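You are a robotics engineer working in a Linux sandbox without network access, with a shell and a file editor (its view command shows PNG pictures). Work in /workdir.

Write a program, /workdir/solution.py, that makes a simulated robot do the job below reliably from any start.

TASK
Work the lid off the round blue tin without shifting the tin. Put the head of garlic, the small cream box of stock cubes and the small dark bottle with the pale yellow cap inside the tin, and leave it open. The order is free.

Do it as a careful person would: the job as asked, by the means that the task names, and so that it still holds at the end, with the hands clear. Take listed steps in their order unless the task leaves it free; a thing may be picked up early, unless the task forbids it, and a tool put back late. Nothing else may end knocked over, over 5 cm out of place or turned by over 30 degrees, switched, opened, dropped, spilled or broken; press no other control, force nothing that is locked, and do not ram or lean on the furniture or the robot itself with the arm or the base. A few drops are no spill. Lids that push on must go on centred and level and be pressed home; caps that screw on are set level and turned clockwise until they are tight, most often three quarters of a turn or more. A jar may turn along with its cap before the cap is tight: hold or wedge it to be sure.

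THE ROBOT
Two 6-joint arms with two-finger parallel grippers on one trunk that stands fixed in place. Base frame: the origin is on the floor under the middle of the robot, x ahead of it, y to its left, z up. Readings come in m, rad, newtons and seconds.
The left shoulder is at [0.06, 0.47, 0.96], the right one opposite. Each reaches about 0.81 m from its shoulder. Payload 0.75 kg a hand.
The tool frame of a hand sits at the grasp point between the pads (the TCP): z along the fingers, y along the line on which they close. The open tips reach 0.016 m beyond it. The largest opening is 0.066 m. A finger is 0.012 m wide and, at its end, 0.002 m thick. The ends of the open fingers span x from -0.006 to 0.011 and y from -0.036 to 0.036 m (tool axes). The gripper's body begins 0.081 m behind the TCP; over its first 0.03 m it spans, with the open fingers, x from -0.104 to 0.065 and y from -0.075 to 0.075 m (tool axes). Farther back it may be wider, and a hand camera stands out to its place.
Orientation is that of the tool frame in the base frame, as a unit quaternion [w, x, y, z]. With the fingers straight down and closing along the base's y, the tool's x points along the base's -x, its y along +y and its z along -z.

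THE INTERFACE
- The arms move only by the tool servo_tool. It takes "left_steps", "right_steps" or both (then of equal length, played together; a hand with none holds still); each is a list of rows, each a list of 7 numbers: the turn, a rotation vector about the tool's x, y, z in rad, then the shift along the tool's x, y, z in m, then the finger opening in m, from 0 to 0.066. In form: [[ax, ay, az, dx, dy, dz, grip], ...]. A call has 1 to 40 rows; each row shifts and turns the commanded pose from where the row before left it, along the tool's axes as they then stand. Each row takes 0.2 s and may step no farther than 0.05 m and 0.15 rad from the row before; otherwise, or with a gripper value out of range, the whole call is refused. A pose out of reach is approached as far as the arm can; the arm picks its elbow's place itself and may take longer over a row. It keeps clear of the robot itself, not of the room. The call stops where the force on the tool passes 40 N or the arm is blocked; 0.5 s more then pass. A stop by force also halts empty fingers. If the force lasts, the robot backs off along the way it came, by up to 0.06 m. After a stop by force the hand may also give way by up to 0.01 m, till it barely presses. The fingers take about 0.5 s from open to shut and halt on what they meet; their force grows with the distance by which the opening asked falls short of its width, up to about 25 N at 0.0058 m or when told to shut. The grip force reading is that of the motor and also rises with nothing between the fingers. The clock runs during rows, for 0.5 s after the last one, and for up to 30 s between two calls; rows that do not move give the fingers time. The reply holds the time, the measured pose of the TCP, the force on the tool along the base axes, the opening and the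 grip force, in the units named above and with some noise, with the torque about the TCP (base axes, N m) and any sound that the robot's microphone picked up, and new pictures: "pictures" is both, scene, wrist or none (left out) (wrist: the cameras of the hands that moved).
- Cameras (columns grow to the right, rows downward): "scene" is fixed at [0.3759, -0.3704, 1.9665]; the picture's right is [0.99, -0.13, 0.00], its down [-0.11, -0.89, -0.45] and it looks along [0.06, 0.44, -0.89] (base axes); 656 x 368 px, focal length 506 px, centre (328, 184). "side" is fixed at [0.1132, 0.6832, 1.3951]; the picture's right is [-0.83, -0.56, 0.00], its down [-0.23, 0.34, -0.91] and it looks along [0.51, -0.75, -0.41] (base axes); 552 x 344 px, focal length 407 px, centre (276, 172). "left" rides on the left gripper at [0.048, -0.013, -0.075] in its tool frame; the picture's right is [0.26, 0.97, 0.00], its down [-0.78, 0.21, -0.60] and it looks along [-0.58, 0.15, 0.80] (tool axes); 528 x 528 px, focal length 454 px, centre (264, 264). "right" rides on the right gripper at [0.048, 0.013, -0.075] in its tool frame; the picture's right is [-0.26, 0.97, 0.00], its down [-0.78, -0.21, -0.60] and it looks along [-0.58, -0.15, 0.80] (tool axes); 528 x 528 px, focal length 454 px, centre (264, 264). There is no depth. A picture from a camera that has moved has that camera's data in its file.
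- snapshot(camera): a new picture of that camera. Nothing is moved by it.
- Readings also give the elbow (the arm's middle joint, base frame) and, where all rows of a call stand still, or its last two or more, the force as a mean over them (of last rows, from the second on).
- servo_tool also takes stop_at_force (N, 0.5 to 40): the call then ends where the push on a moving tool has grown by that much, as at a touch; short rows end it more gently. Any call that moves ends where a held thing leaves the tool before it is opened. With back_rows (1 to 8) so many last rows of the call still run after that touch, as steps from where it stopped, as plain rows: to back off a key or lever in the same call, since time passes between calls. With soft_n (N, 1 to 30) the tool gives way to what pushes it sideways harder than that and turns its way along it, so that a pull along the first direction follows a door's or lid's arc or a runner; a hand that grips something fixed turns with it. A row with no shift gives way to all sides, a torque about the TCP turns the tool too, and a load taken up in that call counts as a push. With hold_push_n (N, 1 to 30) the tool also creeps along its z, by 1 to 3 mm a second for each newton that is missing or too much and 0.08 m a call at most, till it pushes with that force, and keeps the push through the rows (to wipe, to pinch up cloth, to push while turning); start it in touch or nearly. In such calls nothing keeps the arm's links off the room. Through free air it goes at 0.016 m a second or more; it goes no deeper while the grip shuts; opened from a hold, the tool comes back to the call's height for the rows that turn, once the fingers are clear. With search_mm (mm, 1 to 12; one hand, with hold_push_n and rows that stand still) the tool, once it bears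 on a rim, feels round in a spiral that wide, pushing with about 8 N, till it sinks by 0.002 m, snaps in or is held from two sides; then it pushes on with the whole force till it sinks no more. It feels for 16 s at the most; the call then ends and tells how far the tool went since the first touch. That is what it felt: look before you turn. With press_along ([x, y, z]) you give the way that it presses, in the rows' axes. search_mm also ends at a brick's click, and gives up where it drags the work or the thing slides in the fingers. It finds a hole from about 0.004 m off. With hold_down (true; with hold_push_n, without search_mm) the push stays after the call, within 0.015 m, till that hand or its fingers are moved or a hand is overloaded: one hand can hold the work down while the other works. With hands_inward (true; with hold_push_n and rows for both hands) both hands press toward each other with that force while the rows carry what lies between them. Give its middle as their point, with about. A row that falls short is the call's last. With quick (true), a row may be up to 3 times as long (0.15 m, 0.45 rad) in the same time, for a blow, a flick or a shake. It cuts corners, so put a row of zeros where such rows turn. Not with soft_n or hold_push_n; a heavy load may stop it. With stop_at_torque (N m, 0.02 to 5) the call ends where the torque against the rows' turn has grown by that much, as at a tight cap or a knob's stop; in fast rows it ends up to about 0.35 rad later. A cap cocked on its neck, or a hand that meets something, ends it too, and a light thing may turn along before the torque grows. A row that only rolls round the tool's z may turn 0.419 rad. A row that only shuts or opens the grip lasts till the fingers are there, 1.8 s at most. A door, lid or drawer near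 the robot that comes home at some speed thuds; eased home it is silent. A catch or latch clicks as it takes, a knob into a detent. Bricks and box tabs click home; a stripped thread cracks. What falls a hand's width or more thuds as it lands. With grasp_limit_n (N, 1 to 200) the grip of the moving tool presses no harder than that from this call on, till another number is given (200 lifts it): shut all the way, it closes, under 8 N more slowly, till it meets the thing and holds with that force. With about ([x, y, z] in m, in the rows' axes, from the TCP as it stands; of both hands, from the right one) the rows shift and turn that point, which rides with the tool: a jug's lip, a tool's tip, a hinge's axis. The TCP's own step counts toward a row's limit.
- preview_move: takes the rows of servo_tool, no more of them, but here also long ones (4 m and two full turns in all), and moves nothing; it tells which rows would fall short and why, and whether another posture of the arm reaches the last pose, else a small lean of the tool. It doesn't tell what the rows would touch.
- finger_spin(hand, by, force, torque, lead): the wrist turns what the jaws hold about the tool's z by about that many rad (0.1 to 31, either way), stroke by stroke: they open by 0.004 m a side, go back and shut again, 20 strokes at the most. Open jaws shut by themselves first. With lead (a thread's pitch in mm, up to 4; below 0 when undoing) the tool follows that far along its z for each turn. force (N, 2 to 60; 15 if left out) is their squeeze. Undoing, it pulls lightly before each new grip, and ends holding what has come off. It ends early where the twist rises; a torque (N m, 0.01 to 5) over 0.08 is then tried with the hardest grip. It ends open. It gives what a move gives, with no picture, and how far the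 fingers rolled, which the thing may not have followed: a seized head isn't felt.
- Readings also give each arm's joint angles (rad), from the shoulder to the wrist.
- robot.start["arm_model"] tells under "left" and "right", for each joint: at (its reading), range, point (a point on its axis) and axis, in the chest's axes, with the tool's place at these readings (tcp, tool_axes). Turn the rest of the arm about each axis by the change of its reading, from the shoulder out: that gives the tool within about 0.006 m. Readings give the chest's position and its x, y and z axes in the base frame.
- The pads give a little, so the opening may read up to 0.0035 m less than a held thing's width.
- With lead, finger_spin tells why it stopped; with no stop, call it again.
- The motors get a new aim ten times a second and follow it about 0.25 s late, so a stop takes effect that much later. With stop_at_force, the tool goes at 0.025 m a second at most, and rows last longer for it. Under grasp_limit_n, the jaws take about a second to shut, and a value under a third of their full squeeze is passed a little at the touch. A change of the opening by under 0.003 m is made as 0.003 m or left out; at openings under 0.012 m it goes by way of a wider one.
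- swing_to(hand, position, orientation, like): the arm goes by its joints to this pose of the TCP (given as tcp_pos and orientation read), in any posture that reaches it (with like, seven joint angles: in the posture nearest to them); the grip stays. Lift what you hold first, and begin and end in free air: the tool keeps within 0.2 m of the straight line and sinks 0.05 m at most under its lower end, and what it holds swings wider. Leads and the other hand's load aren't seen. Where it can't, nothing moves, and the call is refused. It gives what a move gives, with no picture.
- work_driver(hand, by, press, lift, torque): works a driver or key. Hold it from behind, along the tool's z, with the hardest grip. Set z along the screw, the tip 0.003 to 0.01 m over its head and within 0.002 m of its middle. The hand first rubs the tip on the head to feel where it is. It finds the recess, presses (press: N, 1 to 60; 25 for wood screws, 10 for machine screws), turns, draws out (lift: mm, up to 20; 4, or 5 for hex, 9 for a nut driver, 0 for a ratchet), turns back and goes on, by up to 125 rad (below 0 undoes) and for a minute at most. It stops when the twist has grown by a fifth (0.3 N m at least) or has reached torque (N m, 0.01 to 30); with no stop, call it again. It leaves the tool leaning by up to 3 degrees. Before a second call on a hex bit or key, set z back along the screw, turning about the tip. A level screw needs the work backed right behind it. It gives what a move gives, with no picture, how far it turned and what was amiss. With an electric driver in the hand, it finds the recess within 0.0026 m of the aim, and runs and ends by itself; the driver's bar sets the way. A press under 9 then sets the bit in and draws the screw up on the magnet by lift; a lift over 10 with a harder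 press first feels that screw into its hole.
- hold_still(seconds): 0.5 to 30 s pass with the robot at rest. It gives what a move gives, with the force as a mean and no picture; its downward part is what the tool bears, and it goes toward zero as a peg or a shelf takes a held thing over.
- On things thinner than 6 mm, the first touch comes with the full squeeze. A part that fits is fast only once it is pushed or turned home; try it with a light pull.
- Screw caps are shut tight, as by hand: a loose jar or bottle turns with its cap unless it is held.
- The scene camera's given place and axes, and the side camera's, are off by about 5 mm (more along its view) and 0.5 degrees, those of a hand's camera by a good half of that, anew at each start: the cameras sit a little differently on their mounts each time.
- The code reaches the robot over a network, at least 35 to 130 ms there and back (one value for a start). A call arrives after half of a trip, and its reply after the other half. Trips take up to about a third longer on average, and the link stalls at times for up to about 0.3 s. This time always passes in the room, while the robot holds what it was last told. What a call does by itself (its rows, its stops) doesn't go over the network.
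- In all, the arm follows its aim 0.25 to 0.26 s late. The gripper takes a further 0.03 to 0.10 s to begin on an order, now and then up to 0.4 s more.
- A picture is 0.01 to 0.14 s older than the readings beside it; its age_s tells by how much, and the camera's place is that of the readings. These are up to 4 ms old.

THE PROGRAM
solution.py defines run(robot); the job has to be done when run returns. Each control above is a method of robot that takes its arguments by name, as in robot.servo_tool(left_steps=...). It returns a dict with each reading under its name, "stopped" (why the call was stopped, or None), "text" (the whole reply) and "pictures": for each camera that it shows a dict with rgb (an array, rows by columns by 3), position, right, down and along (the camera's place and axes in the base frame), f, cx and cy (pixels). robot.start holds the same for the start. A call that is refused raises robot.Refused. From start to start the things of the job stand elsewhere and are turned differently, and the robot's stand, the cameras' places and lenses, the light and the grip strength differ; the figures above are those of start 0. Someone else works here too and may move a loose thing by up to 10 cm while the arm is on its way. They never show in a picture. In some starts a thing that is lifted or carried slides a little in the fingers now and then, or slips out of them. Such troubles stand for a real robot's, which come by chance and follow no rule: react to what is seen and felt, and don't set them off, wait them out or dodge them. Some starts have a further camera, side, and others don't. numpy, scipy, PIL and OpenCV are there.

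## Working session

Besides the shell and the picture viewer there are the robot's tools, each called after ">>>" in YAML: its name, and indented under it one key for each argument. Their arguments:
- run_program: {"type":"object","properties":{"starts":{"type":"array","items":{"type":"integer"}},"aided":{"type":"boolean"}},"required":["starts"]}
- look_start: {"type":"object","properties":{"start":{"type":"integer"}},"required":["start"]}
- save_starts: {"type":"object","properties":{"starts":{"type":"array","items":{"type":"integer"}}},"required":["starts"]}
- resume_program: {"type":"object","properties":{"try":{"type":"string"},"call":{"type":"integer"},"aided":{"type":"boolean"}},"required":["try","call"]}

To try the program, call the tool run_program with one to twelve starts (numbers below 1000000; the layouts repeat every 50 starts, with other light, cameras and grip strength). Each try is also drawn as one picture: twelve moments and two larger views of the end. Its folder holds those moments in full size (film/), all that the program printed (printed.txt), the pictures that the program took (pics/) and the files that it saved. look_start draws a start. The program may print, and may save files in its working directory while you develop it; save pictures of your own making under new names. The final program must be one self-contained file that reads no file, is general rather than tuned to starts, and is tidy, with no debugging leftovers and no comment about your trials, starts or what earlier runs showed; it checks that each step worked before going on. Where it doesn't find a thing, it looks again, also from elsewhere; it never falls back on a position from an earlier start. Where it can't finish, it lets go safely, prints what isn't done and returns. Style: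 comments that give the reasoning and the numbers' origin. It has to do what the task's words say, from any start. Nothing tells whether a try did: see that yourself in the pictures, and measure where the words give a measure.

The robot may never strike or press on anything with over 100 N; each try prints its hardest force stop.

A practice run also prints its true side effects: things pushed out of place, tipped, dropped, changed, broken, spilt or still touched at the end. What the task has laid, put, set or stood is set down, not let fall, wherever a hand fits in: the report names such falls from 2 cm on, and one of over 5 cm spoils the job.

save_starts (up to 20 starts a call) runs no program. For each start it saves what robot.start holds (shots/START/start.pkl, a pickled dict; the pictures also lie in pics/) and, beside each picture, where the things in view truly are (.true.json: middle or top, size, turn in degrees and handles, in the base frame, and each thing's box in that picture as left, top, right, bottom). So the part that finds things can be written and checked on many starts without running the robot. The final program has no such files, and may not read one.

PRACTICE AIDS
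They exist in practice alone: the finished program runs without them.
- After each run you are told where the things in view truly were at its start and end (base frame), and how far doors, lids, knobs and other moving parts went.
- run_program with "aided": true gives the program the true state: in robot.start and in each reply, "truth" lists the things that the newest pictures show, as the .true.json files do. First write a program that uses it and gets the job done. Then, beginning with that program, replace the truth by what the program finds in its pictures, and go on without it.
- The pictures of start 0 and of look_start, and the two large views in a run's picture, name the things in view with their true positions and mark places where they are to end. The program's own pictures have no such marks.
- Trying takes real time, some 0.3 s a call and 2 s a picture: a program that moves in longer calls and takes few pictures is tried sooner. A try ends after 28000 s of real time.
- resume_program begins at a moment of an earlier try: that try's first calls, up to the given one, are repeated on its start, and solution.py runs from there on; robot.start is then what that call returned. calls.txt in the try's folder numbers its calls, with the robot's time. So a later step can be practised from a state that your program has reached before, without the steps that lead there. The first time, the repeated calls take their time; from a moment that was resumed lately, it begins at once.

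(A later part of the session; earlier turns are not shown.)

>>> run_program:
  starts: [111,112,152,153,158,104,107,117]
  aided: true

```text
start 111: the program ran to its end; ended at 260 s after 168 calls; force stops 0; side effects: none; picture: runs/021_start111/film.png
truly, at the start (base frame, m): biscuit tin middle [0.44, -0.02, 0.952], turned -90.0 degrees; bottle of vanilla essence middle [0.58, 0.045, 0.965], turned 30.0 degrees; head of garlic middle [0.317, -0.218, 0.933], turned -178.0 degrees; box of stock cubes middle [0.434, 0.112, 0.935], turned 179.0 degrees; lid middle [0.44, -0.02, 0.998], turned -90.0 degrees; rice cooker lever middle [0.483, -0.412, 0.974], slid to -0.0 (shut 0.0, open 0.016)
truly, at the end (base frame, m): biscuit tin middle [0.441, -0.018, 0.952], turned -90.0 degrees; bottle of vanilla essence middle [0.498, -0.02, 0.969], turned 38.0 degrees; head of garlic middle [0.456, -0.073, 0.937], turned -180.0 degrees; box of stock cubes middle [0.421, -0.006, 0.939], turned 119.0 degrees; rice cooker lever middle [0.483, -0.412, 0.974], slid to -0.0 (shut 0.0, open 0.016); lid middle [0.506, 0.37, 0.929], turned -52.0 degrees; rice cooker lid middle [0.64, -0.39, 1.135], turned -90.0 degrees; rice cooker pot middle [0.64, -0.39, 1.033], turned -90.0 degrees; rice cooker middle [0.634, -0.391, 1.005], turned -82.0 degrees
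truly, parts that move: rice cooker lever slides from 0 (shut) to 16 (open) mm: -0 at the start, -0 to -0 on the way, -0 at the end; third counter drawer slides from 0 (shut) to 370 (open) mm: 0 at the start, 0 to 0 on the way, 0 at the end; fourth counter drawer slides from 0 (shut) to 370 (open) mm: 0 at the start, 0 to 0 on the way, 0 at the end
Trouble with the head of garlic: the head of garlic is no longer where it was seen.
Done.

start 112: the program ran to its end; ended at 235 s after 162 calls; force stops 0; side effects: none; picture: runs/021_start112/film.png
truly, at the start (base frame, m): biscuit tin middle [0.49, -0.02, 0.952], turned -90.0 degrees; bottle of vanilla essence middle [0.635, 0.167, 0.965], turned -96.0 degrees; head of garlic middle [0.407, -0.273, 0.933], turned 102.0 degrees; box of stock cubes middle [0.512, 0.271, 0.935], turned -152.0 degrees; rice cooker lever middle [0.533, -0.412, 0.974], slid to -0.0 (shut 0.0, open 0.016); lid middle [0.49, -0.02, 0.998], turned -90.0 degrees; rice cooker lid middle [0.69, -0.39, 1.135], turned -90.0 degrees; rice cooker pot middle [0.69, -0.39, 1.033], turned -90.0 degrees; rice cooker middle [0.684, -0.391, 1.005], turned -82.0 degrees
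truly, at the end (base frame, m): biscuit tin middle [0.489, -0.022, 0.952], turned -90.0 degrees; bottle of vanilla essence middle [0.546, -0.032, 0.969], turned -113.0 degrees; head of garlic middle [0.463, -0.059, 0.937], turned 125.0 degrees; box of stock cubes middle [0.481, 0.001, 0.939], turned 129.0 degrees; lid middle [0.464, 0.509, 0.93], turned -35.0 degrees; rice cooker lever middle [0.533, -0.412, 0.974], slid to -0.0 (shut 0.0, open 0.016)
truly, parts that move: rice cooker lever slides from 0 (shut) to 16 (open) mm: -0 at the start, -0 to -0 on the way, -0 at the end; third counter drawer slides from 0 (shut) to 370 (open) mm: 0 at the start, 0 to 0 on the way, 0 at the end; second counter drawer slides from 0 (shut) to 370 (open) mm: 0 at the start, 0 to 0 on the way, 0 at the end
Done.

start 152: the program ran to its end; ended at 257 s after 175 calls; force stops 2, the hardest at 40 N; side effects: none; picture: runs/021_start152/film.png
truly, at the start (base frame, m): biscuit tin middle [0.44, -0.12, 0.952], turned -90.0 degrees; bottle of vanilla essence middle [0.672, 0.048, 0.965], turned -104.0 degrees; head of garlic middle [0.32, -0.269, 0.933], turned 56.0 degrees; box of stock cubes middle [0.349, 0.181, 0.935], turned -135.0 degrees; lid middle [0.44, -0.12, 0.998], turned -90.0 degrees
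truly, at the end (base frame, m): biscuit tin middle [0.441, -0.12, 0.952], turned -90.0 degrees; bottle of vanilla essence middle [0.486, -0.131, 0.969], turned -125.0 degrees; head of garlic middle [0.422, -0.163, 0.937], turned 70.0 degrees; box of stock cubes middle [0.445, -0.069, 0.939], turned -112.0 degrees; rice cooker lever middle [0.483, -0.512, 0.974], slid to -0.0 (shut 0.0, open 0.016); lid middle [0.507, 0.4, 0.93], turned -51.0 degrees; rice cooker lid middle [0.64, -0.49, 1.135], turned -90.0 degrees; rice cooker pot middle [0.64, -0.49, 1.033], turned -90.0 degrees; rice cooker middle [0.634, -0.491, 1.005], turned -82.0 degrees
truly, parts that move: rice cooker lever slides from 0 (shut) to 16 (open) mm: -0 at the start, -0 to -0 on the way, -0 at the end; third counter drawer slides from 0 (shut) to 370 (open) mm: 0 at the start, 0 to 0 on the way, 0 at the end; second counter drawer slides from 0 (shut) to 370 (open) mm: 0 at the start, 0 to 0 on the way, 0 at the end; first counter drawer slides from 0 (shut) to 370 (open) mm: 0 at the start, 0 to 0 on the way, 0 at the end
Done.

start 153: the program ran to its end; ended at 271 s after 175 calls; force stops 0; side effects: none; picture: runs/021_start153/film.png
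truly, at the start (base frame, m): biscuit tin middle [0.49, -0.07, 0.952], turned -90.0 degrees; bottle of vanilla essence middle [0.659, 0.102, 0.965], turned 124.0 degrees; head of garlic middle [0.371, -0.268, 0.933], turned -132.0 degrees; box of stock cubes middle [0.587, 0.183, 0.935], turned 137.0 degrees; lid middle [0.49, -0.07, 0.998], turned -90.0 degrees
truly, at the end (base frame, m): biscuit tin middle [0.488, -0.068, 0.952], turned -90.0 degrees; bottle of vanilla essence middle [0.535, -0.072, 0.969], turned 124.0 degrees; head of garlic middle [0.468, -0.104, 0.937], turned -86.0 degrees; box of stock cubes middle [0.467, -0.042, 0.939], turned 129.0 degrees; lid middle [0.497, 0.429, 0.93], turned -62.0 degrees; rice cooker lever middle [0.533, -0.462, 0.974], slid to -0.0 (shut 0.0, open 0.016); rice cooker lid middle [0.69, -0.44, 1.135], turned -90.0 degrees
truly, parts that move: rice cooker lever slides from 0 (shut) to 16 (open) mm: -0 at the start, -0 to -0 on the way, -0 at the end; third counter drawer slides from 0 (shut) to 370 (open) mm: 0 at the start, 0 to 0 on the way, 0 at the end
Trouble with the box of stock cubes: the left arm stopped: stopped in row 7 (left hand): the held thing left the tool.
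Done.

start 158: the program ran to its end; ended at 275 s after 174 calls; force stops 0; side effects: none; picture: runs/021_start158/film.png
truly, at the start (base frame, m): biscuit tin middle [0.54, -0.02, 0.952], turned -90.0 degrees; bottle of vanilla essence middle [0.724, 0.185, 0.965], turned -46.0 degrees; head of garlic middle [0.517, -0.21, 0.933], turned -177.0 degrees; box of stock cubes middle [0.583, 0.179, 0.935], turned 124.0 degrees; lid middle [0.54, -0.02, 0.998], turned -90.0 degrees
truly, at the end (base frame, m): biscuit tin middle [0.539, -0.02, 0.952], turned -89.0 degrees; bottle of vanilla essence middle [0.58, -0.044, 0.969], turned -71.0 degrees; head of garlic middle [0.515, -0.047, 0.937], turned -160.0 degrees; box of stock cubes middle [0.521, 0.002, 0.939], turned 135.0 degrees; rice cooker lever middle [0.583, -0.412, 0.974], slid to -0.0 (shut 0.0, open 0.016); lid middle [0.606, 0.439, 0.93], turned -57.0 degrees
truly, parts that move: rice cooker lever slides from 0 (shut) to 16 (open) mm: -0 at the start, -0 to -0 on the way, -0 at the end; third counter drawer slides from 0 (shut) to 370 (open) mm: 0 at the start, 0 to 0 on the way, 0 at the end; second counter drawer slides from 0 (shut) to 370 (open) mm: 0 at the start, 0 to 0 on the way, 0 at the end
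Trouble with the box of stock cubes: the left arm stopped: stopped in row 5 (left hand): the held thing left the tool.
Done.

start 104: the program ran to its end; ended at 237 s after 168 calls; force stops 0; side effects: none; picture: runs/021_start104/film.png
truly, at the start (base frame, m): biscuit tin middle [0.44, 0.08, 0.952], turned -90.0 degrees; bottle of vanilla essence middle [0.613, 0.181, 0.965], turned -39.0 degrees; head of garlic middle [0.379, -0.168, 0.933], turned 16.0 degrees; box of stock cubes middle [0.436, 0.269, 0.935], turned 126.0 degrees; lid middle [0.44, 0.08, 0.998], turned -90.0 degrees; rice cooker lever middle [0.483, -0.312, 0.974], slid to -0.0 (shut 0.0, open 0.016); rice cooker lid middle [0.64, -0.29, 1.135], turned -90.0 degrees; rice cooker pot middle [0.64, -0.29, 1.033], turned -90.0 degrees; rice cooker middle [0.634, -0.291, 1.005], turned -82.0 degrees
truly, at the end (base frame, m): biscuit tin middle [0.44, 0.08, 0.952], turned -90.0 degrees; bottle of vanilla essence middle [0.495, 0.106, 0.969], turned -40.0 degrees; head of garlic middle [0.46, 0.052, 0.937], turned -6.0 degrees; box of stock cubes middle [0.426, 0.122, 0.939], turned 113.0 degrees; lid middle [0.508, 0.506, 0.93], turned -38.0 degrees; rice cooker lever middle [0.483, -0.312, 0.974], slid to -0.0 (shut 0.0, open 0.016); rice cooker lid middle [0.64, -0.29, 1.135], turned -90.0 degrees
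truly, parts that move: rice cooker lever slides from 0 (shut) to 16 (open) mm: -0 at the start, -0 to -0 on the way, -0 at the end; third counter drawer slides from 0 (shut) to 370 (open) mm: 0 at the start, 0 to 0 on the way, 0 at the end; fourth counter drawer slides from 0 (shut) to 370 (open) mm: 0 at the start, 0 to 0 on the way, 0 at the end
Done.

start 107: the program ran to its end; ended at 272 s after 176 calls; force stops 0; side effects: none; picture: runs/021_start107/film.png
truly, at the start (base frame, m): biscuit tin middle [0.44, 0.08, 0.952], turned -90.0 degrees; bottle of vanilla essence middle [0.626, 0.262, 0.965], turned -84.0 degrees; head of garlic middle [0.356, -0.215, 0.933], turned 6.0 degrees; box of stock cubes middle [0.405, 0.231, 0.935], turned 71.0 degrees; lid middle [0.44, 0.08, 0.998], turned -90.0 degrees; rice cooker lever middle [0.483, -0.312, 0.974], slid to -0.0 (shut 0.0, open 0.016); rice cooker lid middle [0.64, -0.29, 1.135], turned -90.0 degrees; rice cooker pot middle [0.64, -0.29, 1.033], turned -90.0 degrees; rice cooker middle [0.634, -0.291, 1.005], turned -82.0 degrees
truly, at the end (base frame, m): biscuit tin middle [0.44, 0.081, 0.952], turned -90.0 degrees; bottle of vanilla essence middle [0.499, 0.079, 0.969], turned -83.0 degrees; head of garlic middle [0.461, 0.025, 0.937], turned 1.0 degrees; box of stock cubes middle [0.428, 0.109, 0.939], turned 125.0 degrees; lid middle [0.501, 0.477, 0.929], turned -43.0 degrees; rice cooker lever middle [0.483, -0.312, 0.974], slid to -0.0 (shut 0.0, open 0.016); rice cooker lid middle [0.64, -0.29, 1.135], turned -90.0 degrees
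truly, parts that move: rice cooker lever slides from 0 (shut) to 16 (open) mm: -0 at the start, -0 to -0 on the way, -0 at the end; fourth counter drawer slides from 0 (shut) to 370 (open) mm: 0 at the start, 0 to 0 on the way, 0 at the end
Trouble with the head of garlic: the head of garlic is no longer where it was seen.
Done.

start 117: the program ran to its end; ended at 245 s after 168 calls; force stops 0; side effects: none; picture: runs/021_start117/film.png
truly, at the start (base frame, m): biscuit tin middle [0.44, -0.02, 0.952], turned -90.0 degrees; bottle of vanilla essence middle [0.61, 0.023, 0.965], turned 176.0 degrees; head of garlic middle [0.466, -0.165, 0.933], turned -116.0 degrees; box of stock cubes middle [0.531, 0.217, 0.935], turned -1.0 degrees; rice cooker lever middle [0.483, -0.412, 0.974], slid to -0.0 (shut 0.0, open 0.016); lid middle [0.44, -0.02, 0.998], turned -90.0 degrees; rice cooker lid middle [0.64, -0.39, 1.135], turned -90.0 degrees; rice cooker pot middle [0.64, -0.39, 1.033], turned -90.0 degrees; rice cooker middle [0.634, -0.391, 1.005], turned -82.0 degrees
truly, at the end (base frame, m): biscuit tin middle [0.44, -0.018, 0.952], turned -90.0 degrees; bottle of vanilla essence middle [0.494, -0.021, 0.969], turned -174.0 degrees; head of garlic middle [0.421, -0.066, 0.936], turned -61.0 degrees; box of stock cubes middle [0.426, 0.009, 0.939], turned -62.0 degrees; lid middle [0.503, 0.46, 0.93], turned -40.0 degrees; rice cooker lid middle [0.64, -0.39, 1.135], turned -90.0 degrees; rice cooker pot middle [0.64, -0.39, 1.033], turned -90.0 degrees; rice cooker middle [0.634, -0.391, 1.005], turned -82.0 degrees
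truly, parts that move: rice cooker lever slides from 0 (shut) to 16 (open) mm: -0 at the start, -0 to -0 on the way, -0 at the end
Trouble with the head of garlic: the head of garlic is no longer where it was seen.
Done.
```

```bash
cd /workdir; for r in runs/021_*; do echo == $r; awk '/SPOT/{p=1} p{print} /HEARD/{if(p&&n++>=0){c=1}} c&&c++>4{exit}' $r/dbg.txt | cut -c1-170 | head -24; done | head -130
```

```text
== runs/021_start104
[32] SPOT [ 60. 440. -85.]
[35]   go l [ 431.6   96.7 1065.2] tilt 13 err [-2.4  0.   1.6] [ 0.2 -1.   0.1] trim [0. 0. 0.] w 0.0661
[35]   see 10 Knob 0.03 [(1.0, [-1.4, -0.1])]
[37]   go l [ 440.6   86.7 1087.3] tilt 13 err [ 0.8 -1.  -5. ] [ 0.9 -0.8 -0.1] trim [0. 0. 0.] w 0.0661
[38]   go l [ 440.6   86.7 1057.3] tilt 12 err [ 1.7 -0.7 -6.9] [ 1.4 -0.6 -0. ] trim [0. 0. 0.] w 0.0661
[40]   go l [ 440.6   86.7 1057.3] tilt 12 err [-1.1 -0.3 -2. ] [0.  0.3 0.1] trim [ 1.7 -0.7 -6.9] w 0.0661
[41]   go l [ 440.6   86.7 1053.3] tilt 12 err [-0.6 -0.8 -1. ] [-0.   0.2  0.1] trim [ 1.7 -0.7 -6.9] w 0.0661
[42]   go l [ 440.6   86.7 1049.3] tilt 12 err [-1.  -0.5 -1.3] [0.  0.3 0.1] trim [ 1.7 -0.7 -6.9] w 0.0661
[43]   go l [ 440.6   86.7 1045.3] tilt 12 err [ 0.2 -0.2 -0.3] [ 0.2 -0.   0.1] trim [ 1.7 -0.7 -6.9] w 0.0661
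[44]   go l [ 440.6   86.7 1041.3] tilt 12 err [ 0.5 -0.6  1. ] [ 0.2 -0.   0.1] trim [ 1.7 -0.7 -6.9] w 0.0661
[45]   go l [ 440.6   86.7 1037.3] tilt 13 err [-1.3 -1.3  0.4] [-0.2  0.3 -0. ] trim [ 1.7 -0.7 -6.9] w 0.0661
[46]   go l [ 440.6   86.7 1033.3] tilt 12 err [0.6 0.1 0.2] [0.1 0.1 0. ] trim [ 1.7 -0.7 -6.9] w 0.0661
[47]   go l [ 440.6   86.7 1029.3] tilt 12 err [ 0.3  0.3 -1.2] [0.2 0.2 0. ] trim [ 1.7 -0.7 -6.9] w 0.0661
[48]   go l [ 440.6   86.7 1025.3] tilt 12 err [0.1 0.6 0.3] [0.1 0.1 0. ] trim [ 1.7 -0.7 -6.9] w 0.0661
[49]   go l [ 440.6   86.7 1021.3] tilt 12 err [-0.3  1.   1.5] [0.1 0.1 0. ] trim [ 1.7 -0.7 -6.9] w 0.0661
[50]   go l [ 440.6   86.7 1017.3] tilt 12 err [-0.3  1.   0.3] [0.1 0.1 0. ] trim [ 1.7 -0.7 -6.9] w 0.0661
[50] DOWN 0.3 (0.0,)  w 0.0661
[51]   go l [ 440.3   87.7 1017.5] tilt 13 err [-0.5  0.5 -0.1] [-0.1 -0.1 -0. ] trim [ 1.7 -0.7 -6.9] w 0.0661
[52] HEARD ['heard: pop']
[52]   grip l 0.0 0.0202
[55]   go l [ 439.8   88.1 1047.4] tilt 13 err [0.1 0.7 0.1] [ 0.1 -0.1  0.1] trim [ 1.7 -0.7 -6.9] w 0.0202
[57]   go l [ 432.9   95.1 1092.4] tilt 12 err [-1.6  0.9  1.3] [0.2 0.1 0.1] trim [ 1.7 -0.7 -6.9] w 0.0202
[60]   go l [ 499.6  526.9 1092.4] tilt 12 err [-2.8  0.8  7.2] [-1.2  0.5  0.1] trim [ 1.7 -0.7 -6.9] w 0.0202
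== runs/021_start107
[32] SPOT [ 60. 400. -85.]
[35]   go l [ 438.2   86.  1064.9] tilt 14 err [-0.7  0.   1.2] [ 0.7 -1.2 -0. ] trim [0. 0. 0.] w 0.0659
[35]   see 10 Knob 0.03 [(1.0, [-1.1, 1.9])]
[37]   go l [ 448.2   76.7 1087.3] tilt 14 err [ 0.3 -1.3 -3. ] [ 1.1 -1.   0.1] trim [0. 0. 0.] w 0.0659
[38]   go l [ 448.2   76.7 1057.3] tilt 13 err [ 0.7 -0.6 -6.5] [ 1.5 -0.6 -0.1] trim [0. 0. 0.] w 0.0659
[40]   go l [ 448.2   76.7 1057.3] tilt 14 err [-0.5  0.2 -0.1] [ 0.  -0.   0.1] trim [ 0.7 -0.6 -6.5] w 0.0659
[41]   go l [ 448.2   76.7 1053.3] tilt 14 err [-0.2 -0.1 -0.1] [-0.  -0.1  0.1] trim [ 0.7 -0.6 -6.5] w 0.0659
[42]   go l [ 448.2   76.7 1049.3] tilt 14 err [-0.1 -0.3  1.3] [-0.1 -0.2  0.1] trim [ 0.7 -0.6 -6.5] w 0.0659
[43]   go l [ 448.2   76.7 1045.3] tilt 14 err [-0.3 -0.   0.6] [-0.1 -0.1  0.1] trim [ 0.7 -0.6 -6.5] w 0.0659
[44]   go l [ 448.2   76.7 1041.3] tilt 14 err [-0.  -0.3  0. ] [-0.1 -0.1  0.1] trim [ 0.7 -0.6 -6.5] w 0.0659
[45]   go l [ 448.2   76.7 1037.3] tilt 14 err [-0.  -0.6 -0.3] [-0.1 -0.   0.1] trim [ 0.7 -0.6 -6.5] w 0.0659
[46]   go l [ 448.2   76.7 1033.3] tilt 14 err [-0.2 -0.4 -0.5] [-0.1 -0.   0.1] trim [ 0.7 -0.6 -6.5] w 0.0659
[48]   go l [ 448.2   76.7 1029.3] tilt 14 err [ 0.4  0.5 -0.1] [-0.1 -0.   0.2] trim [ 0.7 -0.6 -6.5] w 0.0659
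[48]   go l [ 448.2   76.7 1025.3] tilt 14 err [0.1 0.9 0.6] [-0.1 -0.   0.2] trim [ 0.7 -0.6 -6.5] w 0.0659
[50]   go l [ 448.2   76.7 1021.3] tilt 14 err [ 0.3  0.7 -1.8] [-0.   0.   0.2] trim [ 0.7 -0.6 -6.5] w 0.0659
[50]   go l [ 448.2   76.7 1017.3] tilt 14 err [-0.4  0.8 -1.6] [0.1 0.2 0.2] trim [ 0.7 -0.6 -6.5] w 0.0659
[50] DOWN -1.6 (0.0,)  w 0.0659
[52]   go l [ 447.8   77.5 1015.7] tilt 14 err [-0.1  0.1  0. ] [-0.2 -0.2 -0.1] trim [ 0.7 -0.6 -6.5] w 0.0659
[53] HEARD ['heard: pop']
[53]   grip l 0.0 0.0198
[56]   go l [ 445.9   77.9 1046.5] tilt 14 err [-0.5  0.5  1.4] [ 0. -0. -0.] trim [ 0.7 -0.6 -6.5] w 0.0198
[57]   go l [ 440.7   83.2 1091.5] tilt 14 err [-0.9 -0.6  1.3] [-0.  0. -0.] trim [ 0.7 -0.6 -6.5] w 0.0198
[61]   go l [ 505.2  475.8 1091.5] tilt 13 err [-1.8 -0.1  8.3] [-1.2  0.3  0.2] trim [ 0.7 -0.6 -6.5] w 0.0199
== runs/021_start111
[34] SPOT [ 60. 380. -85.]
[38]   go l [ 434.8    2.9 1058.2] tilt 33 err [-2.9  0.2  4. ] [ 0.3 -1.3 -0. ] trim [0. 0. 0.] w 0.066
[38]   see 10 Knob 0.03 [(1.0, [1.0, 0.0])]
[39]   go l [ 451.4  -16.6 1087. ] tilt 32 err [-1.7 -1.3 -7.2] [ 1.3 -0.9 -0. ] trim [0. 0. 0.] w 0.066
[41]   go l [ 451.4  -16.6 1057. ] tilt 31 err [-0.2 -0.7 -9.8] [ 1.4 -0.5 -0.2] trim [0. 0. 0.] w 0.066
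[43]   go l [ 451.4  -16.6 1057. ] tilt 32 err [-0.8 -0.3  0.2] [0.4 0.2 0.1] trim [-0.2 -0.7 -9.8] w 0.066
[44]   go l [ 451.4  -16.6 1053. ] tilt 32 err [-0.8 -0.6  0.1] [0.3 0.1 0. ] trim [-0.2 -0.7 -9.8] w 0.066
[45]   go l [ 451.4  -16.6 1049. ] tilt 32 err [-1.  -0.4  0.2] [0.3 0.1 0. ] trim [-0.2 -0.7 -9.8] w 0.066
[46]   go l [ 451.4  -16.6 1045. ] tilt 32 err [-0.   0.4  0.1] [0.3 0.1 0.1] trim [-0.2 -0.7 -9.8] w 0.066
[47]   go l [ 451.4  -16.6 1041. ] tilt 32 err [0.3 0.  1.5] [0.3 0.1 0.1] trim [-0.2 -0.7 -9.8] w 0.066
[48]   go l [ 451.4  -16.6 1037. ] tilt 32 err [-0.2  0.6  0.8] [0.3 0.1 0.1] trim [-0.2 -0.7 -9.8] w 0.066
[49]   go l [ 451.4  -16.6 1033. ] tilt 32 err [-0.1  0.5 -0.8] [0.4 0.2 0.1] trim [-0.2 -0.7 -9.8] w 0.066
[50]   go l [ 451.4  -16.6 1029. ] tilt 32 err [0.3 1.4 0.9] [0.3 0.2 0.1] trim [-0.2 -0.7 -9.8] w 0.066
[51]   go l [ 451.4  -16.6 1025. ] tilt 32 err [0.6 1.1 1.1] [ 0.3  0.1 -0. ] trim [-0.2 -0.7 -9.8] w 0.066
[52]   go l [ 451.4  -16.6 1021. ] tilt 32 err [ 0.5  2.5 -0.3] [0.4 0.1 0.4] trim [-0.2 -0.7 -9.8] w 0.066
[53]   go l [ 451.4  -16.6 1017. ] tilt 32 err [0.9 2.  2.1] [ 0.  -0.1  0.4] trim [-0.2 -0.7 -9.8] w 0.0659
[53] DOWN 2.1 (0.0,)  w 0.0659
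[54]   go l [ 452.2  -14.6 1019.1] tilt 32 err [-0.1  0.1 -0.1] [0. 0. 0.] trim [-0.2 -0.7 -9.8] w 0.066
[55]   grip l 0.0 0.0201
[58] HEARD ['heard: pop']
[58]   go l [ 451.9  -14.2 1048.8] tilt 32 err [ 0.2  1.1 -0.4] [ 0.2 -0.1  0.1] trim [-0.2 -0.7 -9.8] w 0.0201
[60]   go l [ 446.9   -8.  1093.8] tilt 32 err [-0.4 -1.1  0.7] [ 0.3 -0.   0.2] trim [-0.2 -0.7 -9.8] w 0.0201
[63]   go l [ 509.3  364.8 1093.8] tilt 32 err [0.4 0.2 8. ] [-0.6  0.5  0.5] trim [-0.2 -0.7 -9.8] w 0.0201
[65]   go l [ 509.3  364.8 1017.8] tilt 32 err [-0.1  2.7  8.8] [-0.4  0.4  0.1] trim [-0.2 -0.7 -9.8] w 0.0201
== runs/021_start112
[32] SPOT [-20. 540. -85.]
[35]   go l [ 473.6   -1.8 1054. ] tilt 41 err [-2.7  1.6  8. ] [ 0.4 -1.5 -0.1] trim [0. 0. 0.] w 0.0661
[35]   see 10 Knob 0.03 [(0.9, [0.5, -1.9])]
[37]   go l [ 492.3  -25.1 1086.6] tilt 40 err [-1.9 -2.1 -5.8] [ 1.1 -0.5 -0.3] trim [0. 0. 0.] w 0.0661
[38]   go l [ 492.3  -25.1 1056.6] tilt 40 err [-1.2 -0.6 -9.1] [ 1.3 -0.6 -0.2] trim [0. 0. 0.] w 0.0661
[40]   go l [ 492.3  -25.1 1056.6] tilt 40 err [-0.4 -0.7  1.5] [ 0.1 -0.2  0.1] trim [-1.2 -0.6 -9.1] w 0.0661
[41]   go l [ 492.3  -25.1 1052.6] tilt 40 err [-0.8 -0.5  0.2] [0.4 0.1 0. ] trim [-1.2 -0.6 -9.1] w 0.0661
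[42]   go l [ 492.3  -25.1 1048.6] tilt 40 err [-0.6 -0.8  1.4] [0.3 0.  0.1] trim [-1.2 -0.6 -9.1] w 0.0661
[43]   go l [ 492.3  -25.1 1044.6] tilt 40 err [-0.5 -0.9  1.1] [0.3 0.  0.1] trim [-1.2 -0.6 -9.1] w 0.0661
[44]   go l [ 492.3  -25.1 1040.6] tilt 40 err [-0.6 -0.8  0.8] [ 0.2 -0.1  0.1] trim [-1.2 -0.6 -9.1] w 0.0661
[45]   go l [ 492.3  -25.1 1036.6] tilt 40 err [-0.8 -0.5  1.8] [-0.  -0.2  0.1] trim [-1.2 -0.6 -9.1] w 0.0661
[46]   go l [ 492.3  -25.1 1032.6] tilt 40 err [0.1 0.4 3.9] [ 0.  -0.2  0.2] trim [-1.2 -0.6 -9.1] w 0.0661
[47]   go l [ 492.3  -25.1 1028.6] tilt 40 err [0.1 0.6 3.3] [ 0.2 -0.1  0.2] trim [-1.2 -0.6 -9.1] w 0.0661
[48]   go l [ 492.3  -25.1 1024.6] tilt 40 err [-0.1  0.6  2.7] [ 0.2 -0.1  0.2] trim [-1.2 -0.6 -9.1] w 0.0661
[49]   go l [ 492.3  -25.1 1020.6] tilt 40 err [0.2 0.2 0.7] [ 0.1 -0.1  0.2] trim [-1.2 -0.6 -9.1] w 0.0661
[50]   go l [ 492.3  -25.1 1016.6] tilt 40 err [0.  0.7 1.3] [ 0.2 -0.1  0.2] trim [-1.2 -0.6 -9.1] w 0.0661
[50] DOWN 1.3 (0.0,)  w 0.0661
[51]   go l [ 492.3  -24.4 1017.9] tilt 40 err [-0.1  0.1  1.3] [-0.1 -0.1  0. ] trim [-1.2 -0.6 -9.1] w 0.0661
[52]   grip l 0.0 0.0196
[55] HEARD ['heard: pop']
[55]   go l [ 492.   -24.1 1049. ] tilt 40 err [-0.1  0.3  1.2] [ 0.3  0.  -0.2] trim [-1.2 -0.6 -9.1] w 0.0196
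[56]   go l [ 485.6  -16.5 1094. ] tilt 40 err [ 0.7 -0.4  1.6] [0.2 0.1 0.1] trim [-1.2 -0.6 -9.1] w 0.0196
[61]   go l [ 471.1  512.7 1094. ] tilt 40 err [-0.5 -0.8 12. ] [-0.8 -0.2 -0.1] trim [-1.2 -0.6 -9.1] w 0.0196
[63]   go l [ 471.1  512.7 1018. ] tilt 40 err [-0.7  1.7  9.7] [-0.6  0.2  0.2] trim [-1.2 -0.6 -9.1] w 0.0196
== runs/021_start117
[32] SPOT [ 60. 480. -85.]
[36]   go l [ 416.2   -0.6 1058.8] tilt 31 err [-0.6 -0.   0.2] [ 0.4 -1.  -0.1] trim [0. 0. 0.] w 0.0661
[36]   see 10 Knob 0.03 [(1.0, [0.1, -0.2])]
[37]   go l [ 431.2  -19.8 1087. ] tilt 30 err [ 1.9  1.4 -6.3] [ 1.2 -0.6  0.2] trim [0. 0. 0.] w 0.0661
[38]   go l [ 431.5  -20.2 1057. ] tilt 31 err [ 1.6  0.6 -6.7] [ 1.  -0.5  0.1] trim [0. 0. 0.] w 0.0661
[41]   go l [ 431.5  -20.2 1057. ] tilt 31 err [-0.7  1.1 -0.4] [ 0.1 -0.1 -0.1] trim [ 1.6  0.6 -6.7] w 0.0661
[42]   go l [ 431.5  -20.2 1053. ] tilt 31 err [0.3 0.5 0.7] [-0.1 -0.1  0.2] trim [ 1.6  0.6 -6.7] w 0.0661
[43]   go l [ 431.5  -20.2 1049. ] tilt 31 err [-0.2  0.5  3.2] [-0.1  0.   0.2] trim [ 1.6  0.6 -6.7] w 0.0661
[44]   go l [ 431.5  -20.2 1045. ] tilt 31 err [ 0.1  0.1 -3.5] [0.1 0.2 0.2] trim [ 1.6  0.6 -6.7] w 0.0661
[44]   go l [ 431.5  -20.2 1037. ] tilt 31 err [-0.3  0.6 -0.2] [0.3 0.2 0.1] trim [ 1.6  0.6 -6.7] w 0.0661
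[46]   go l [ 431.5  -20.2 1033. ] tilt 31 err [-0.4  0.8  0.3] [0.2 0.2 0.1] trim [ 1.6  0.6 -6.7] w 0.0661
[46]   go l [ 431.5  -20.2 1029. ] tilt 31 err [-0.2  0.5  0.7] [0.2 0.1 0. ] trim [ 1.6  0.6 -6.7] w 0.0661
[47]   go l [ 431.5  -20.2 1025. ] tilt 31 err [-0.3  0.6  1. ] [0.2 0.2 0. ] trim [ 1.6  0.6 -6.7] w 0.0661
[48]   go l [ 431.5  -20.2 1021. ] tilt 31 err [-0.2  0.4 -0.2] [ 0.3  0.1 -0.1] trim [ 1.6  0.6 -6.7] w 0.0661
[49]   go l [ 431.5  -20.2 1017. ] tilt 31 err [0.5 1.6 1.6] [ 0.1 -0.   0.1] trim [ 1.6  0.6 -6.7] w 0.0661
[49] DOWN 1.6 (0.0,)  w 0.0661
[50]   go l [ 432.   -18.7 1018.6] tilt 31 err [ 0.1 -0.1  0.1] [-0.2 -0.   0.1] trim [ 1.6  0.6 -6.7] w 0.0661
[52]   grip l 0.0 0.0199
[55] HEARD ['heard: pop']
[55]   go l [ 431.8  -18.7 1049.6] tilt 31 err [-0.3 -0.2 -2.7] [-0.   0.1 -0. ] trim [ 1.6  0.6 -6.7] w 0.0199
[56]   go l [ 424.8   -9.8 1094.6] tilt 31 err [ 1.7 -0.  -4.8] [0.4 0.  0.4] trim [ 1.6  0.6 -6.7] w 0.0199
[60]   go l [ 489.8  459.5 1094.6] tilt 31 err [-2.3  0.7  5.7] [-0.8  0.5  0.2] trim [ 1.6  0.6 -6.7] w 0.0199
[62]   go l [ 489.8  459.5 1018.6] tilt 31 err [-2.4  1.1  7.1] [-0.6  0.5 -0.1] trim [ 1.6  0.6 -6.7] w 0.0199
== runs/021_start152
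[33] SPOT [ 60. 520. -85.]
[37]   go l [ 423.7  -88.7 1046.9] tilt 52 err [-0.5  1.9 -1. ] [ 0.4 -1.4  0.3] trim [0. 0. 0.] w 0.0661
[37]   see 10 Knob 0.03 [(0.67, [0.8, -2.9])]
[39]   go l [ 441.7 -118.3 1085.9] tilt 51 err [  0.6   0.6 -11.1] [ 1.6 -0.9  0.1] trim [0. 0. 0.] w 0.0661
[40]   go l [ 441.7 -118.3 1055.9] tilt 51 err [  1.7   0.5 -11.1] [ 1.6 -0.7  0. ] trim [0. 0. 0.] w 0.0661
[42] STOP servo_tool stopped in row 8 (left hand): the force on the tool passed its limit at 40 N (the readings are from after the stop); the commanded pose is now the me
[43] STOP servo_tool stopped in row 5 (left hand): the force on the tool passed its limit at 40 N (the readings are from after the stop); the commanded pose is now the me
```

```bash
cd /workdir; for r in runs/021_*; do echo == $r; grep -E "PICK|GOT|DOWN|PUT|INSIDE|PRINT|STOP" $r/dbg.txt | cut -c1-190; done
```

```text
== runs/021_start104
[50] DOWN 0.3 (0.0,)  w 0.0661
[77] DOWN 1.2 ()  w 0.0202
[96] PICK box of stock cubes left cost 0.9 gap 29.0 open 58.0 err [-1.2  1.   0. ]
[110] GOT box of stock cubes err [-0.9  1.9  0. ] w 0.0291
[130] DOWN -0.4 (0.003,) ('foot', np.float64(0.0), 'tilt', 0) w 0.0291
[135] PUT box of stock cubes [-18.6  39.9 -56. ]
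[138] INSIDE box of stock cubes 1.0 true-planned [ 4.6  2.1 -0. ] tilt 0
[149] PICK head of garlic left cost 0.6 gap 12.7 open 66.0 err [-2.7  1.4  0. ]
[160] GOT head of garlic err [-2.9 -0.1 -1. ] w 0.0445
[180] DOWN 3.4 (0.003,) ('foot', np.float64(-6.0), 'tilt', 34) w 0.0445
[185] PUT head of garlic [ 11.4 -42.5 -58. ]
[189] INSIDE head of garlic 0.96 true-planned [ 8.6 14.5  0. ] tilt 26
[198] PICK small bottle left cost 0.0 gap 53.3 open 48.0 err [-1.9  2.9 -0. ]
[205] GOT small bottle err [-3.7  2.9 -0. ] w 0.021
[225] DOWN 0.9 (0.003,) ('foot', np.float64(0.0), 'tilt', 1) w 0.021
[230] PUT small bottle [ 47.6  27.5 -26. ]
[234] INSIDE small bottle 0.74 true-planned [ 7.4 -1.5 -0. ] tilt 0
[237] PRINT Done.
== runs/021_start107
[50] DOWN -1.6 (0.0,)  w 0.0659
[78] DOWN 5.8 ()  w 0.0201
[99] PICK box of stock cubes left cost 1.7 gap 19.4 open 58.0 err [ 0.6  0.9 -0. ]
[114] GOT box of stock cubes err [-2.4  1.5 -0. ] w 0.0291
[137] DOWN -0.1 (0.003,) ('foot', np.float64(0.0), 'tilt', 0) w 0.0291
[143] PUT box of stock cubes [-13.9  29.9 -56. ]
[146] INSIDE box of stock cubes 1.0 true-planned [ 1.9 -0.9 -0. ] tilt 0
[159] PICK head of garlic left cost 1.5 gap 15.4 open 66.0 err [-3.1  1.3  0. ]
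[162] PRINT Trouble with the head of garlic: the head of garlic is no longer where it was seen.
[178] PICK head of garlic left cost 2.6 gap 13.3 open 66.0 err [-3.4  1.   0. ]
[189] GOT head of garlic err [-4.4  0.   0. ] w 0.045
[212] DOWN -0.9 (0.003,) ('foot', np.float64(-14.0), 'tilt', 39) w 0.045
[218] PUT head of garlic [ 14.2 -53.1 -58. ]
[221] INSIDE head of garlic 0.78 true-planned [ 6.8 -1.9  0. ] tilt 46
[230] PICK small bottle left cost 0.0 gap 76.5 open 48.0 err [-0.9  1.9  0. ]
[239] GOT small bottle err [-2.3  2.1  0. ] w 0.0207
[259] DOWN -1.0 (0.003,) ('foot', np.float64(0.0), 'tilt', 0) w 0.0207
[265] PUT small bottle [ 55.   0. -26.]
[269] INSIDE small bottle 0.52 true-planned [ 4. -1. -0.] tilt 0
[272] PRINT Done.
== runs/021_start111
[53] DOWN 2.1 (0.0,)  w 0.0659
[80] DOWN 2.0 ()  w 0.0201
[100] PICK box of stock cubes left cost 5.8 gap 5.8 open 48.0 err [-1.5  0.3  0. ]
[112] GOT box of stock cubes err [-1.9 -1.4 -2. ] w 0.0301
[130] DOWN 1.8 (0.0,) ('foot', np.float64(7.0), 'tilt', 12) w 0.03
[135] PUT box of stock cubes [-18.   12.6 -56. ]
[138] INSIDE box of stock cubes 1.0 true-planned [-1.   1.4 -0. ] tilt 0
[152] PICK head of garlic left cost 1.5 gap 15.3 open 66.0 err [ 2.7 -2.8 -0. ]
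[156] PRINT Trouble with the head of garlic: the head of garlic is no longer where it was seen.
[171] PICK head of garlic left cost 1.5 gap 15.3 open 66.0 err [ 2.8 -2.6 -0. ]
[182] GOT head of garlic err [ 2.8 -2.6 -0. ] w 0.0457
[201] DOWN -1.9 (0.003,) ('foot', np.float64(-9.0), 'tilt', 20) w 0.0457
[206] PUT head of garlic [ 14.2 -53.1 -58. ]
[210] INSIDE head of garlic 0.74 true-planned [1.8 0.1 0. ] tilt 26
[219] PICK small bottle left cost 0.3 gap 21.3 open 48.0 err [-2.1  1.9  0. ]
[227] GOT small bottle err [-1.3  3.9  0. ] w 0.0253
[248] DOWN 0.3 (0.003,) ('foot', np.float64(0.0), 'tilt', 1) w 0.0252
[253] PUT small bottle [ 55.   0. -26.]
[256] INSIDE small bottle 0.68 true-planned [ 3.  0. -0.] tilt 0
[259] PRINT Done.
== runs/021_start112
[50] DOWN 1.3 (0.0,)  w 0.0661
[76] DOWN 6.3 ()  w 0.0196
[94] PICK box of stock cubes left cost 0.9 gap 27.0 open 58.0 err [4.7 0.8 0. ]
[107] GOT box of stock cubes err [ 5.9 -1.2  0. ] w 0.0291
[125] DOWN -2.0 (0.0,) ('foot', np.float64(4.0), 'tilt', 4) w 0.0291
[130] PUT box of stock cubes [ -9.3  19.9 -56. ]
[133] INSIDE box of stock cubes 0.97 true-planned [ 1.3  4.1 -0. ] tilt 0
[145] PICK head of garlic right cost 0.7 gap 12.1 open 66.0 err [-1.2 -0.4  0. ]
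[155] GOT head of garlic err [-2.2  2.5  0. ] w 0.0442
[176] DOWN 0.5 (0.0,) ('foot', np.float64(-1.0), 'tilt', 28) w 0.0442
[181] PUT head of garlic [-31.1 -31.1 -58. ]
[184] INSIDE head of garlic 0.95 true-planned [ 4.1 -7.9  0. ] tilt 26
[193] PICK small bottle left cost 0.0 gap 73.8 open 48.0 err [ 1.6 -1.4 -0. ]
[202] GOT small bottle err [ 1.5 -2.4 -0. ] w 0.0218
[223] DOWN -1.7 (0.003,) ('foot', np.float64(0.0), 'tilt', 1) w 0.0216
[228] PUT small bottle [ 53.1 -14.2 -26. ]
[231] INSIDE small bottle 0.49 true-planned [ 2.9  2.2 -0. ] tilt 0
[235] PRINT Done.
== runs/021_start117
[49] DOWN 1.6 (0.0,)  w 0.0661
[76] DOWN 3.4 ()  w 0.0199
[94] PICK box of stock cubes left cost 0.7 gap 27.3 open 58.0 err [ 0.9 -0.4 -0. ]
[108] GOT box of stock cubes err [ 0.3 -0.7 -0. ] w 0.0291
[126] DOWN -1.0 (0.003,) ('foot', np.float64(0.0), 'tilt', 0) w 0.0291
[131] PUT box of stock cubes [-13.9  29.9 -56. ]
[134] INSIDE box of stock cubes 1.0 true-planned [-0.1 -0.9 -0. ] tilt 0
[145] PICK head of garlic right cost 0.8 gap 12.1 open 66.0 err [1.3 1.9 0. ]
[150] PRINT Trouble with the head of garlic: the head of garlic is no longer where it was seen.
[162] PICK head of garlic right cost 0.9 gap 12.0 open 66.0 err [ 0.6  0.7 -0. ]
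[172] GOT head of garlic err [ 1.1  3.2 -1. ] w 0.0417
[189] DOWN -3.5 (0.003,) ('foot', np.float64(-14.0), 'tilt', 77) w 0.0417
[194] PUT head of garlic [-22.  -38.1 -58. ]
[197] INSIDE head of garlic 0.67 true-planned [ 3.  -7.9 -1. ] tilt 74
[206] PICK small bottle left cost 0.2 gap 30.1 open 48.0 err [-0.4  1.2  0. ]
[214] GOT small bottle err [0.9 0.3 0. ] w 0.021
[233] DOWN -1.0 (0.003,) ('foot', np.float64(0.0), 'tilt', 1) w 0.021
[238] PUT small bottle [ 55.   0. -26.]
[242] INSIDE small bottle 0.65 true-planned [-1. -1. -0.] tilt 0
[245] PRINT Done.
== runs/021_start152
[42] STOP servo_tool stopped in row 8 (left hand): the force on the tool passed its limit at 40 N (the readings are from after the stop); the commanded pose is now the measured one
[43] STOP servo_tool stopped in row 5 (left hand): the force on the tool passed its limit at 40 N (the readings are from after the stop); the commanded pose is now the measured one
[55] DOWN 4.9 (0.0,)  w 0.0661
[83] DOWN 2.4 ()  w 0.0197
[105] PICK box of stock cubes right cost 1.2 gap 23.6 open 58.0 err [-3.5 -4.4  0. ]
[117] GOT box of stock cubes err [-4.5 -6.2 -1. ] w 0.0296
[140] DOWN 1.3 (0.003,) ('foot', np.float64(0.0), 'tilt', 6) w 0.029
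[145] PUT box of stock cubes [  3.8  43.8 -56. ]
[149] INSIDE box of stock cubes 1.0 true-planned [ 1.2  7.2 -0. ] tilt 0
[159] PICK head of garlic right cost 1.0 gap 12.1 open 66.0 err [ 1.8  1.1 -0. ]
[174] GOT head of garlic err [ 0.2  0.8 -0. ] w 0.0423
[194] DOWN -1.1 (0.003,) ('foot', np.float64(-7.0), 'tilt', 31) w 0.0423
[200] PUT head of garlic [-22.  -38.1 -58. ]
[203] INSIDE head of garlic 0.94 true-planned [ 4.  -4.9  0. ] tilt 26
[212] PICK small bottle left cost 0.0 gap 80.2 open 48.0 err [-3.5  3.4  0. ]
[220] GOT small bottle err [-2.3  0.9  0. ] w 0.0206
[244] DOWN 0.0 (0.003,) ('foot', np.float64(0.0), 'tilt', 1) w 0.0206
[250] PUT small bottle [ 42.5 -11.4 -26. ]
[254] INSIDE small bottle 0.55 true-planned [ 3.5  0.4 -0. ] tilt 0
[257] PRINT Done.
== runs/021_start153
[52] DOWN 2.4 (0.0,)  w 0.0661
[78] DOWN 4.3 ()  w 0.0199
[99] PICK box of stock cubes left cost 1.8 gap 34.6 open 58.0 err [-0.9  1.5  0. ]
[109] GOT box of stock cubes err [-2.3  1.3  0. ] w 0.0291
[112] STOP servo_tool stopped in row 7 (left hand): the held thing left the tool; the commanded pose is now the measured one
[112] PRINT Trouble with the box of stock cubes: the left arm stopped: stopped in row 7 (left hand): the held thing left the tool.
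[135] PICK box of stock cubes left cost 1.8 gap 34.6 open 58.0 err [-0.9  1.4  0. ]
[146] GOT box of stock cubes err [-1.2  1.1  0. ] w 0.0291
[164] DOWN 1.8 (0.0,) ('foot', np.float64(9.0), 'tilt', 1) w 0.0291
[169] PUT box of stock cubes [-21.2  25.3 -56. ]
[172] INSIDE box of stock cubes 0.97 true-planned [-1.8  2.7 -0. ] tilt 0
[183] PICK head of garlic right cost 0.7 gap 12.1 open 66.0 err [ 4.1  1.8 -0. ]
[194] GOT head of garlic err [ 3.6  0.7 -1. ] w 0.0442
[214] DOWN -3.4 (0.003,) ('foot', np.float64(-12.0), 'tilt', 37) w 0.0442
[219] PUT head of garlic [-22.  -38.1 -58. ]
[222] INSIDE head of garlic 0.88 true-planned [0.  4.1 0. ] tilt 46
[231] PICK small bottle left cost 0.0 gap 79.6 open 48.0 err [-2.5  1.6  0. ]
[241] GOT small bottle err [-1.7  2.6  0. ] w 0.0221
[258] DOWN -1.8 (0.003,) ('foot', np.float64(0.0), 'tilt', 1) w 0.0218
[264] PUT small bottle [ 44.   0. -26.]
[268] INSIDE small bottle 0.64 true-planned [ 1. -2. -0.] tilt 0
[271] PRINT Done.
== runs/021_start158
[49] DOWN 0.7 (0.0,)  w 0.0661
[76] DOWN 5.4 ()  w 0.0203
[95] PICK box of stock cubes left cost 1.9 gap 34.6 open 58.0 err [-1.2  1.3 -0. ]
[106] GOT box of stock cubes err [-2.3  2.6 -0. ] w 0.029
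[108] STOP servo_tool stopped in row 5 (left hand): the held thing left the tool; the commanded pose is now the measured one
[111] PRINT Trouble with the box of stock cubes: the left arm stopped: stopped in row 5 (left hand): the held thing left the tool.
[133] PICK box of stock cubes left cost 1.9 gap 34.6 open 58.0 err [-1.8  1.4  0. ]
[145] GOT box of stock cubes err [-3.4  0.8  0. ] w 0.029
[162] DOWN 0.5 (0.003,) ('foot', np.float64(0.0), 'tilt', 0) w 0.029
[167] PUT box of stock cubes [-21.2  25.3 -56. ]
[170] INSIDE box of stock cubes 0.88 true-planned [ 2.2 -2.3 -0. ] tilt 0
[183] PICK head of garlic right cost 1.4 gap 15.1 open 66.0 err [ 3.3 -0.5 -0. ]
[195] GOT head of garlic err [ 3.9  4.6 -0. ] w 0.0452
[215] DOWN 5.9 (0.0,) ('foot', np.float64(17.0), 'tilt', 16) w 0.0452
[220] PUT head of garlic [-31.1 -31.1 -58. ]
[223] INSIDE head of garlic 0.78 true-planned [6.1 4.1 0. ] tilt 46
[232] PICK small bottle left cost 0.0 gap 90.2 open 48.0 err [-4.   3.8  0. ]
[240] GOT small bottle err [-4.6  3.4  0. ] w 0.0212
[262] DOWN 4.9 (0.003,) ('foot', np.float64(0.0), 'tilt', 2) w 0.0209
[267] PUT small bottle [ 38.1 -22.  -26. ]
[271] INSIDE small bottle 0.56 true-planned [ 1.9 -2.  -0. ] tilt 0
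[275] PRINT Done.
```

```bash
cd /workdir; mkdir -p dev/old/src_021 && cp src/*.py dev/old/src_021/
grep -h "  tin " runs/02[01]_*/dbg.txt | awk '{print $4}' | sort -n | awk '{a[NR]=$1} END{print NR, a[1], a[2], a[3], a[int(NR/4)], a[int(NR/2)], a[NR]}'
awk 'length>100{print FILENAME": "FNR": "length}' src/*.py; cat dev/lib.py; grep -n "gap\|drop" dev/t14.py dev/t26.py | head
```

```text
69 0.95 0.96 0.97 1.0 1.0 1.0
src/c_things.py: 87: 101
src/c_things.py: 93: 102
src/c_things.py: 176: 109
src/c_things.py: 203: 107
src/c_vision.py: 68: 101
src/c_vision.py: 259: 102
src/d_plan.py: 179: 113
src/e_job.py: 170: 104
src/e_job.py: 348: 106
src/e_job.py: 354: 101
import json,pickle,glob,sys
import numpy as np,cv2
from PIL import Image
src=''.join(open(f'/workdir/src/{n}.py').read() for n in 'a_head b_arm c_vision c_things d_plan e_job'.split())
exec(src)
np.set_printoptions(precision=4,suppress=True,linewidth=200)
def load(path):
    j=json.load(open(path+'.json')); j['rgb']=np.array(Image.open(path+'.png').convert('RGB')); return View(j)
def logview(e):
    v=View(e['pic'])
    if e['cam'] in('left','right') and 'offset' in e:
        a=Arm.__new__(Arm); a.side=e['cam']; a.offset=e['offset']; a.shift=e['shift']; a.eye_error=e['eye_error']
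        pos,axes=forward(a.side,e['joints']); v.joints=e['joints']; v.mount=(v.eye-pos)@axes,v.axes@axes; a.place(v); v.hide_fingers(e['width'])
    return v
dev/t14.py:20:        o+=f' | {p.arm.side[0]} {p.cost:4.1f}+{q.cost:4.1f} o{p.opening*1000:2.0f} t{tl(p.poses[-1][1]):2.0f}>{tl(q.poses[0][1]):2.0f}>{tl(q.poses[-1][1]):2.0f} g{p.gap*1000:3.0f},{q.gap*1000:3.0f} h{q.hover*1000:2.0f} r{np.hypot(*d[:2])*1000:2.0f}@{np.degrees(np.arctan2(d[1],d[0])):4.0f} {sp*1000:.0f}'
dev/t26.py:29:        o+=f' | {p.arm.side[0]} {p.cost:4.1f}+{q.cost:4.1f} t{tl(p.poses[-1][1]):2.0f} g{p.gap*1000:3.0f},{q.gap*1000:3.0f} h{q.hover*1000:2.0f},{q.drop*1000:2.0f} r{np.hypot(*d[:2])*1000:2.0f}@{np.degrees(np.arctan2(d[1],d[0])):4.0f}'
```

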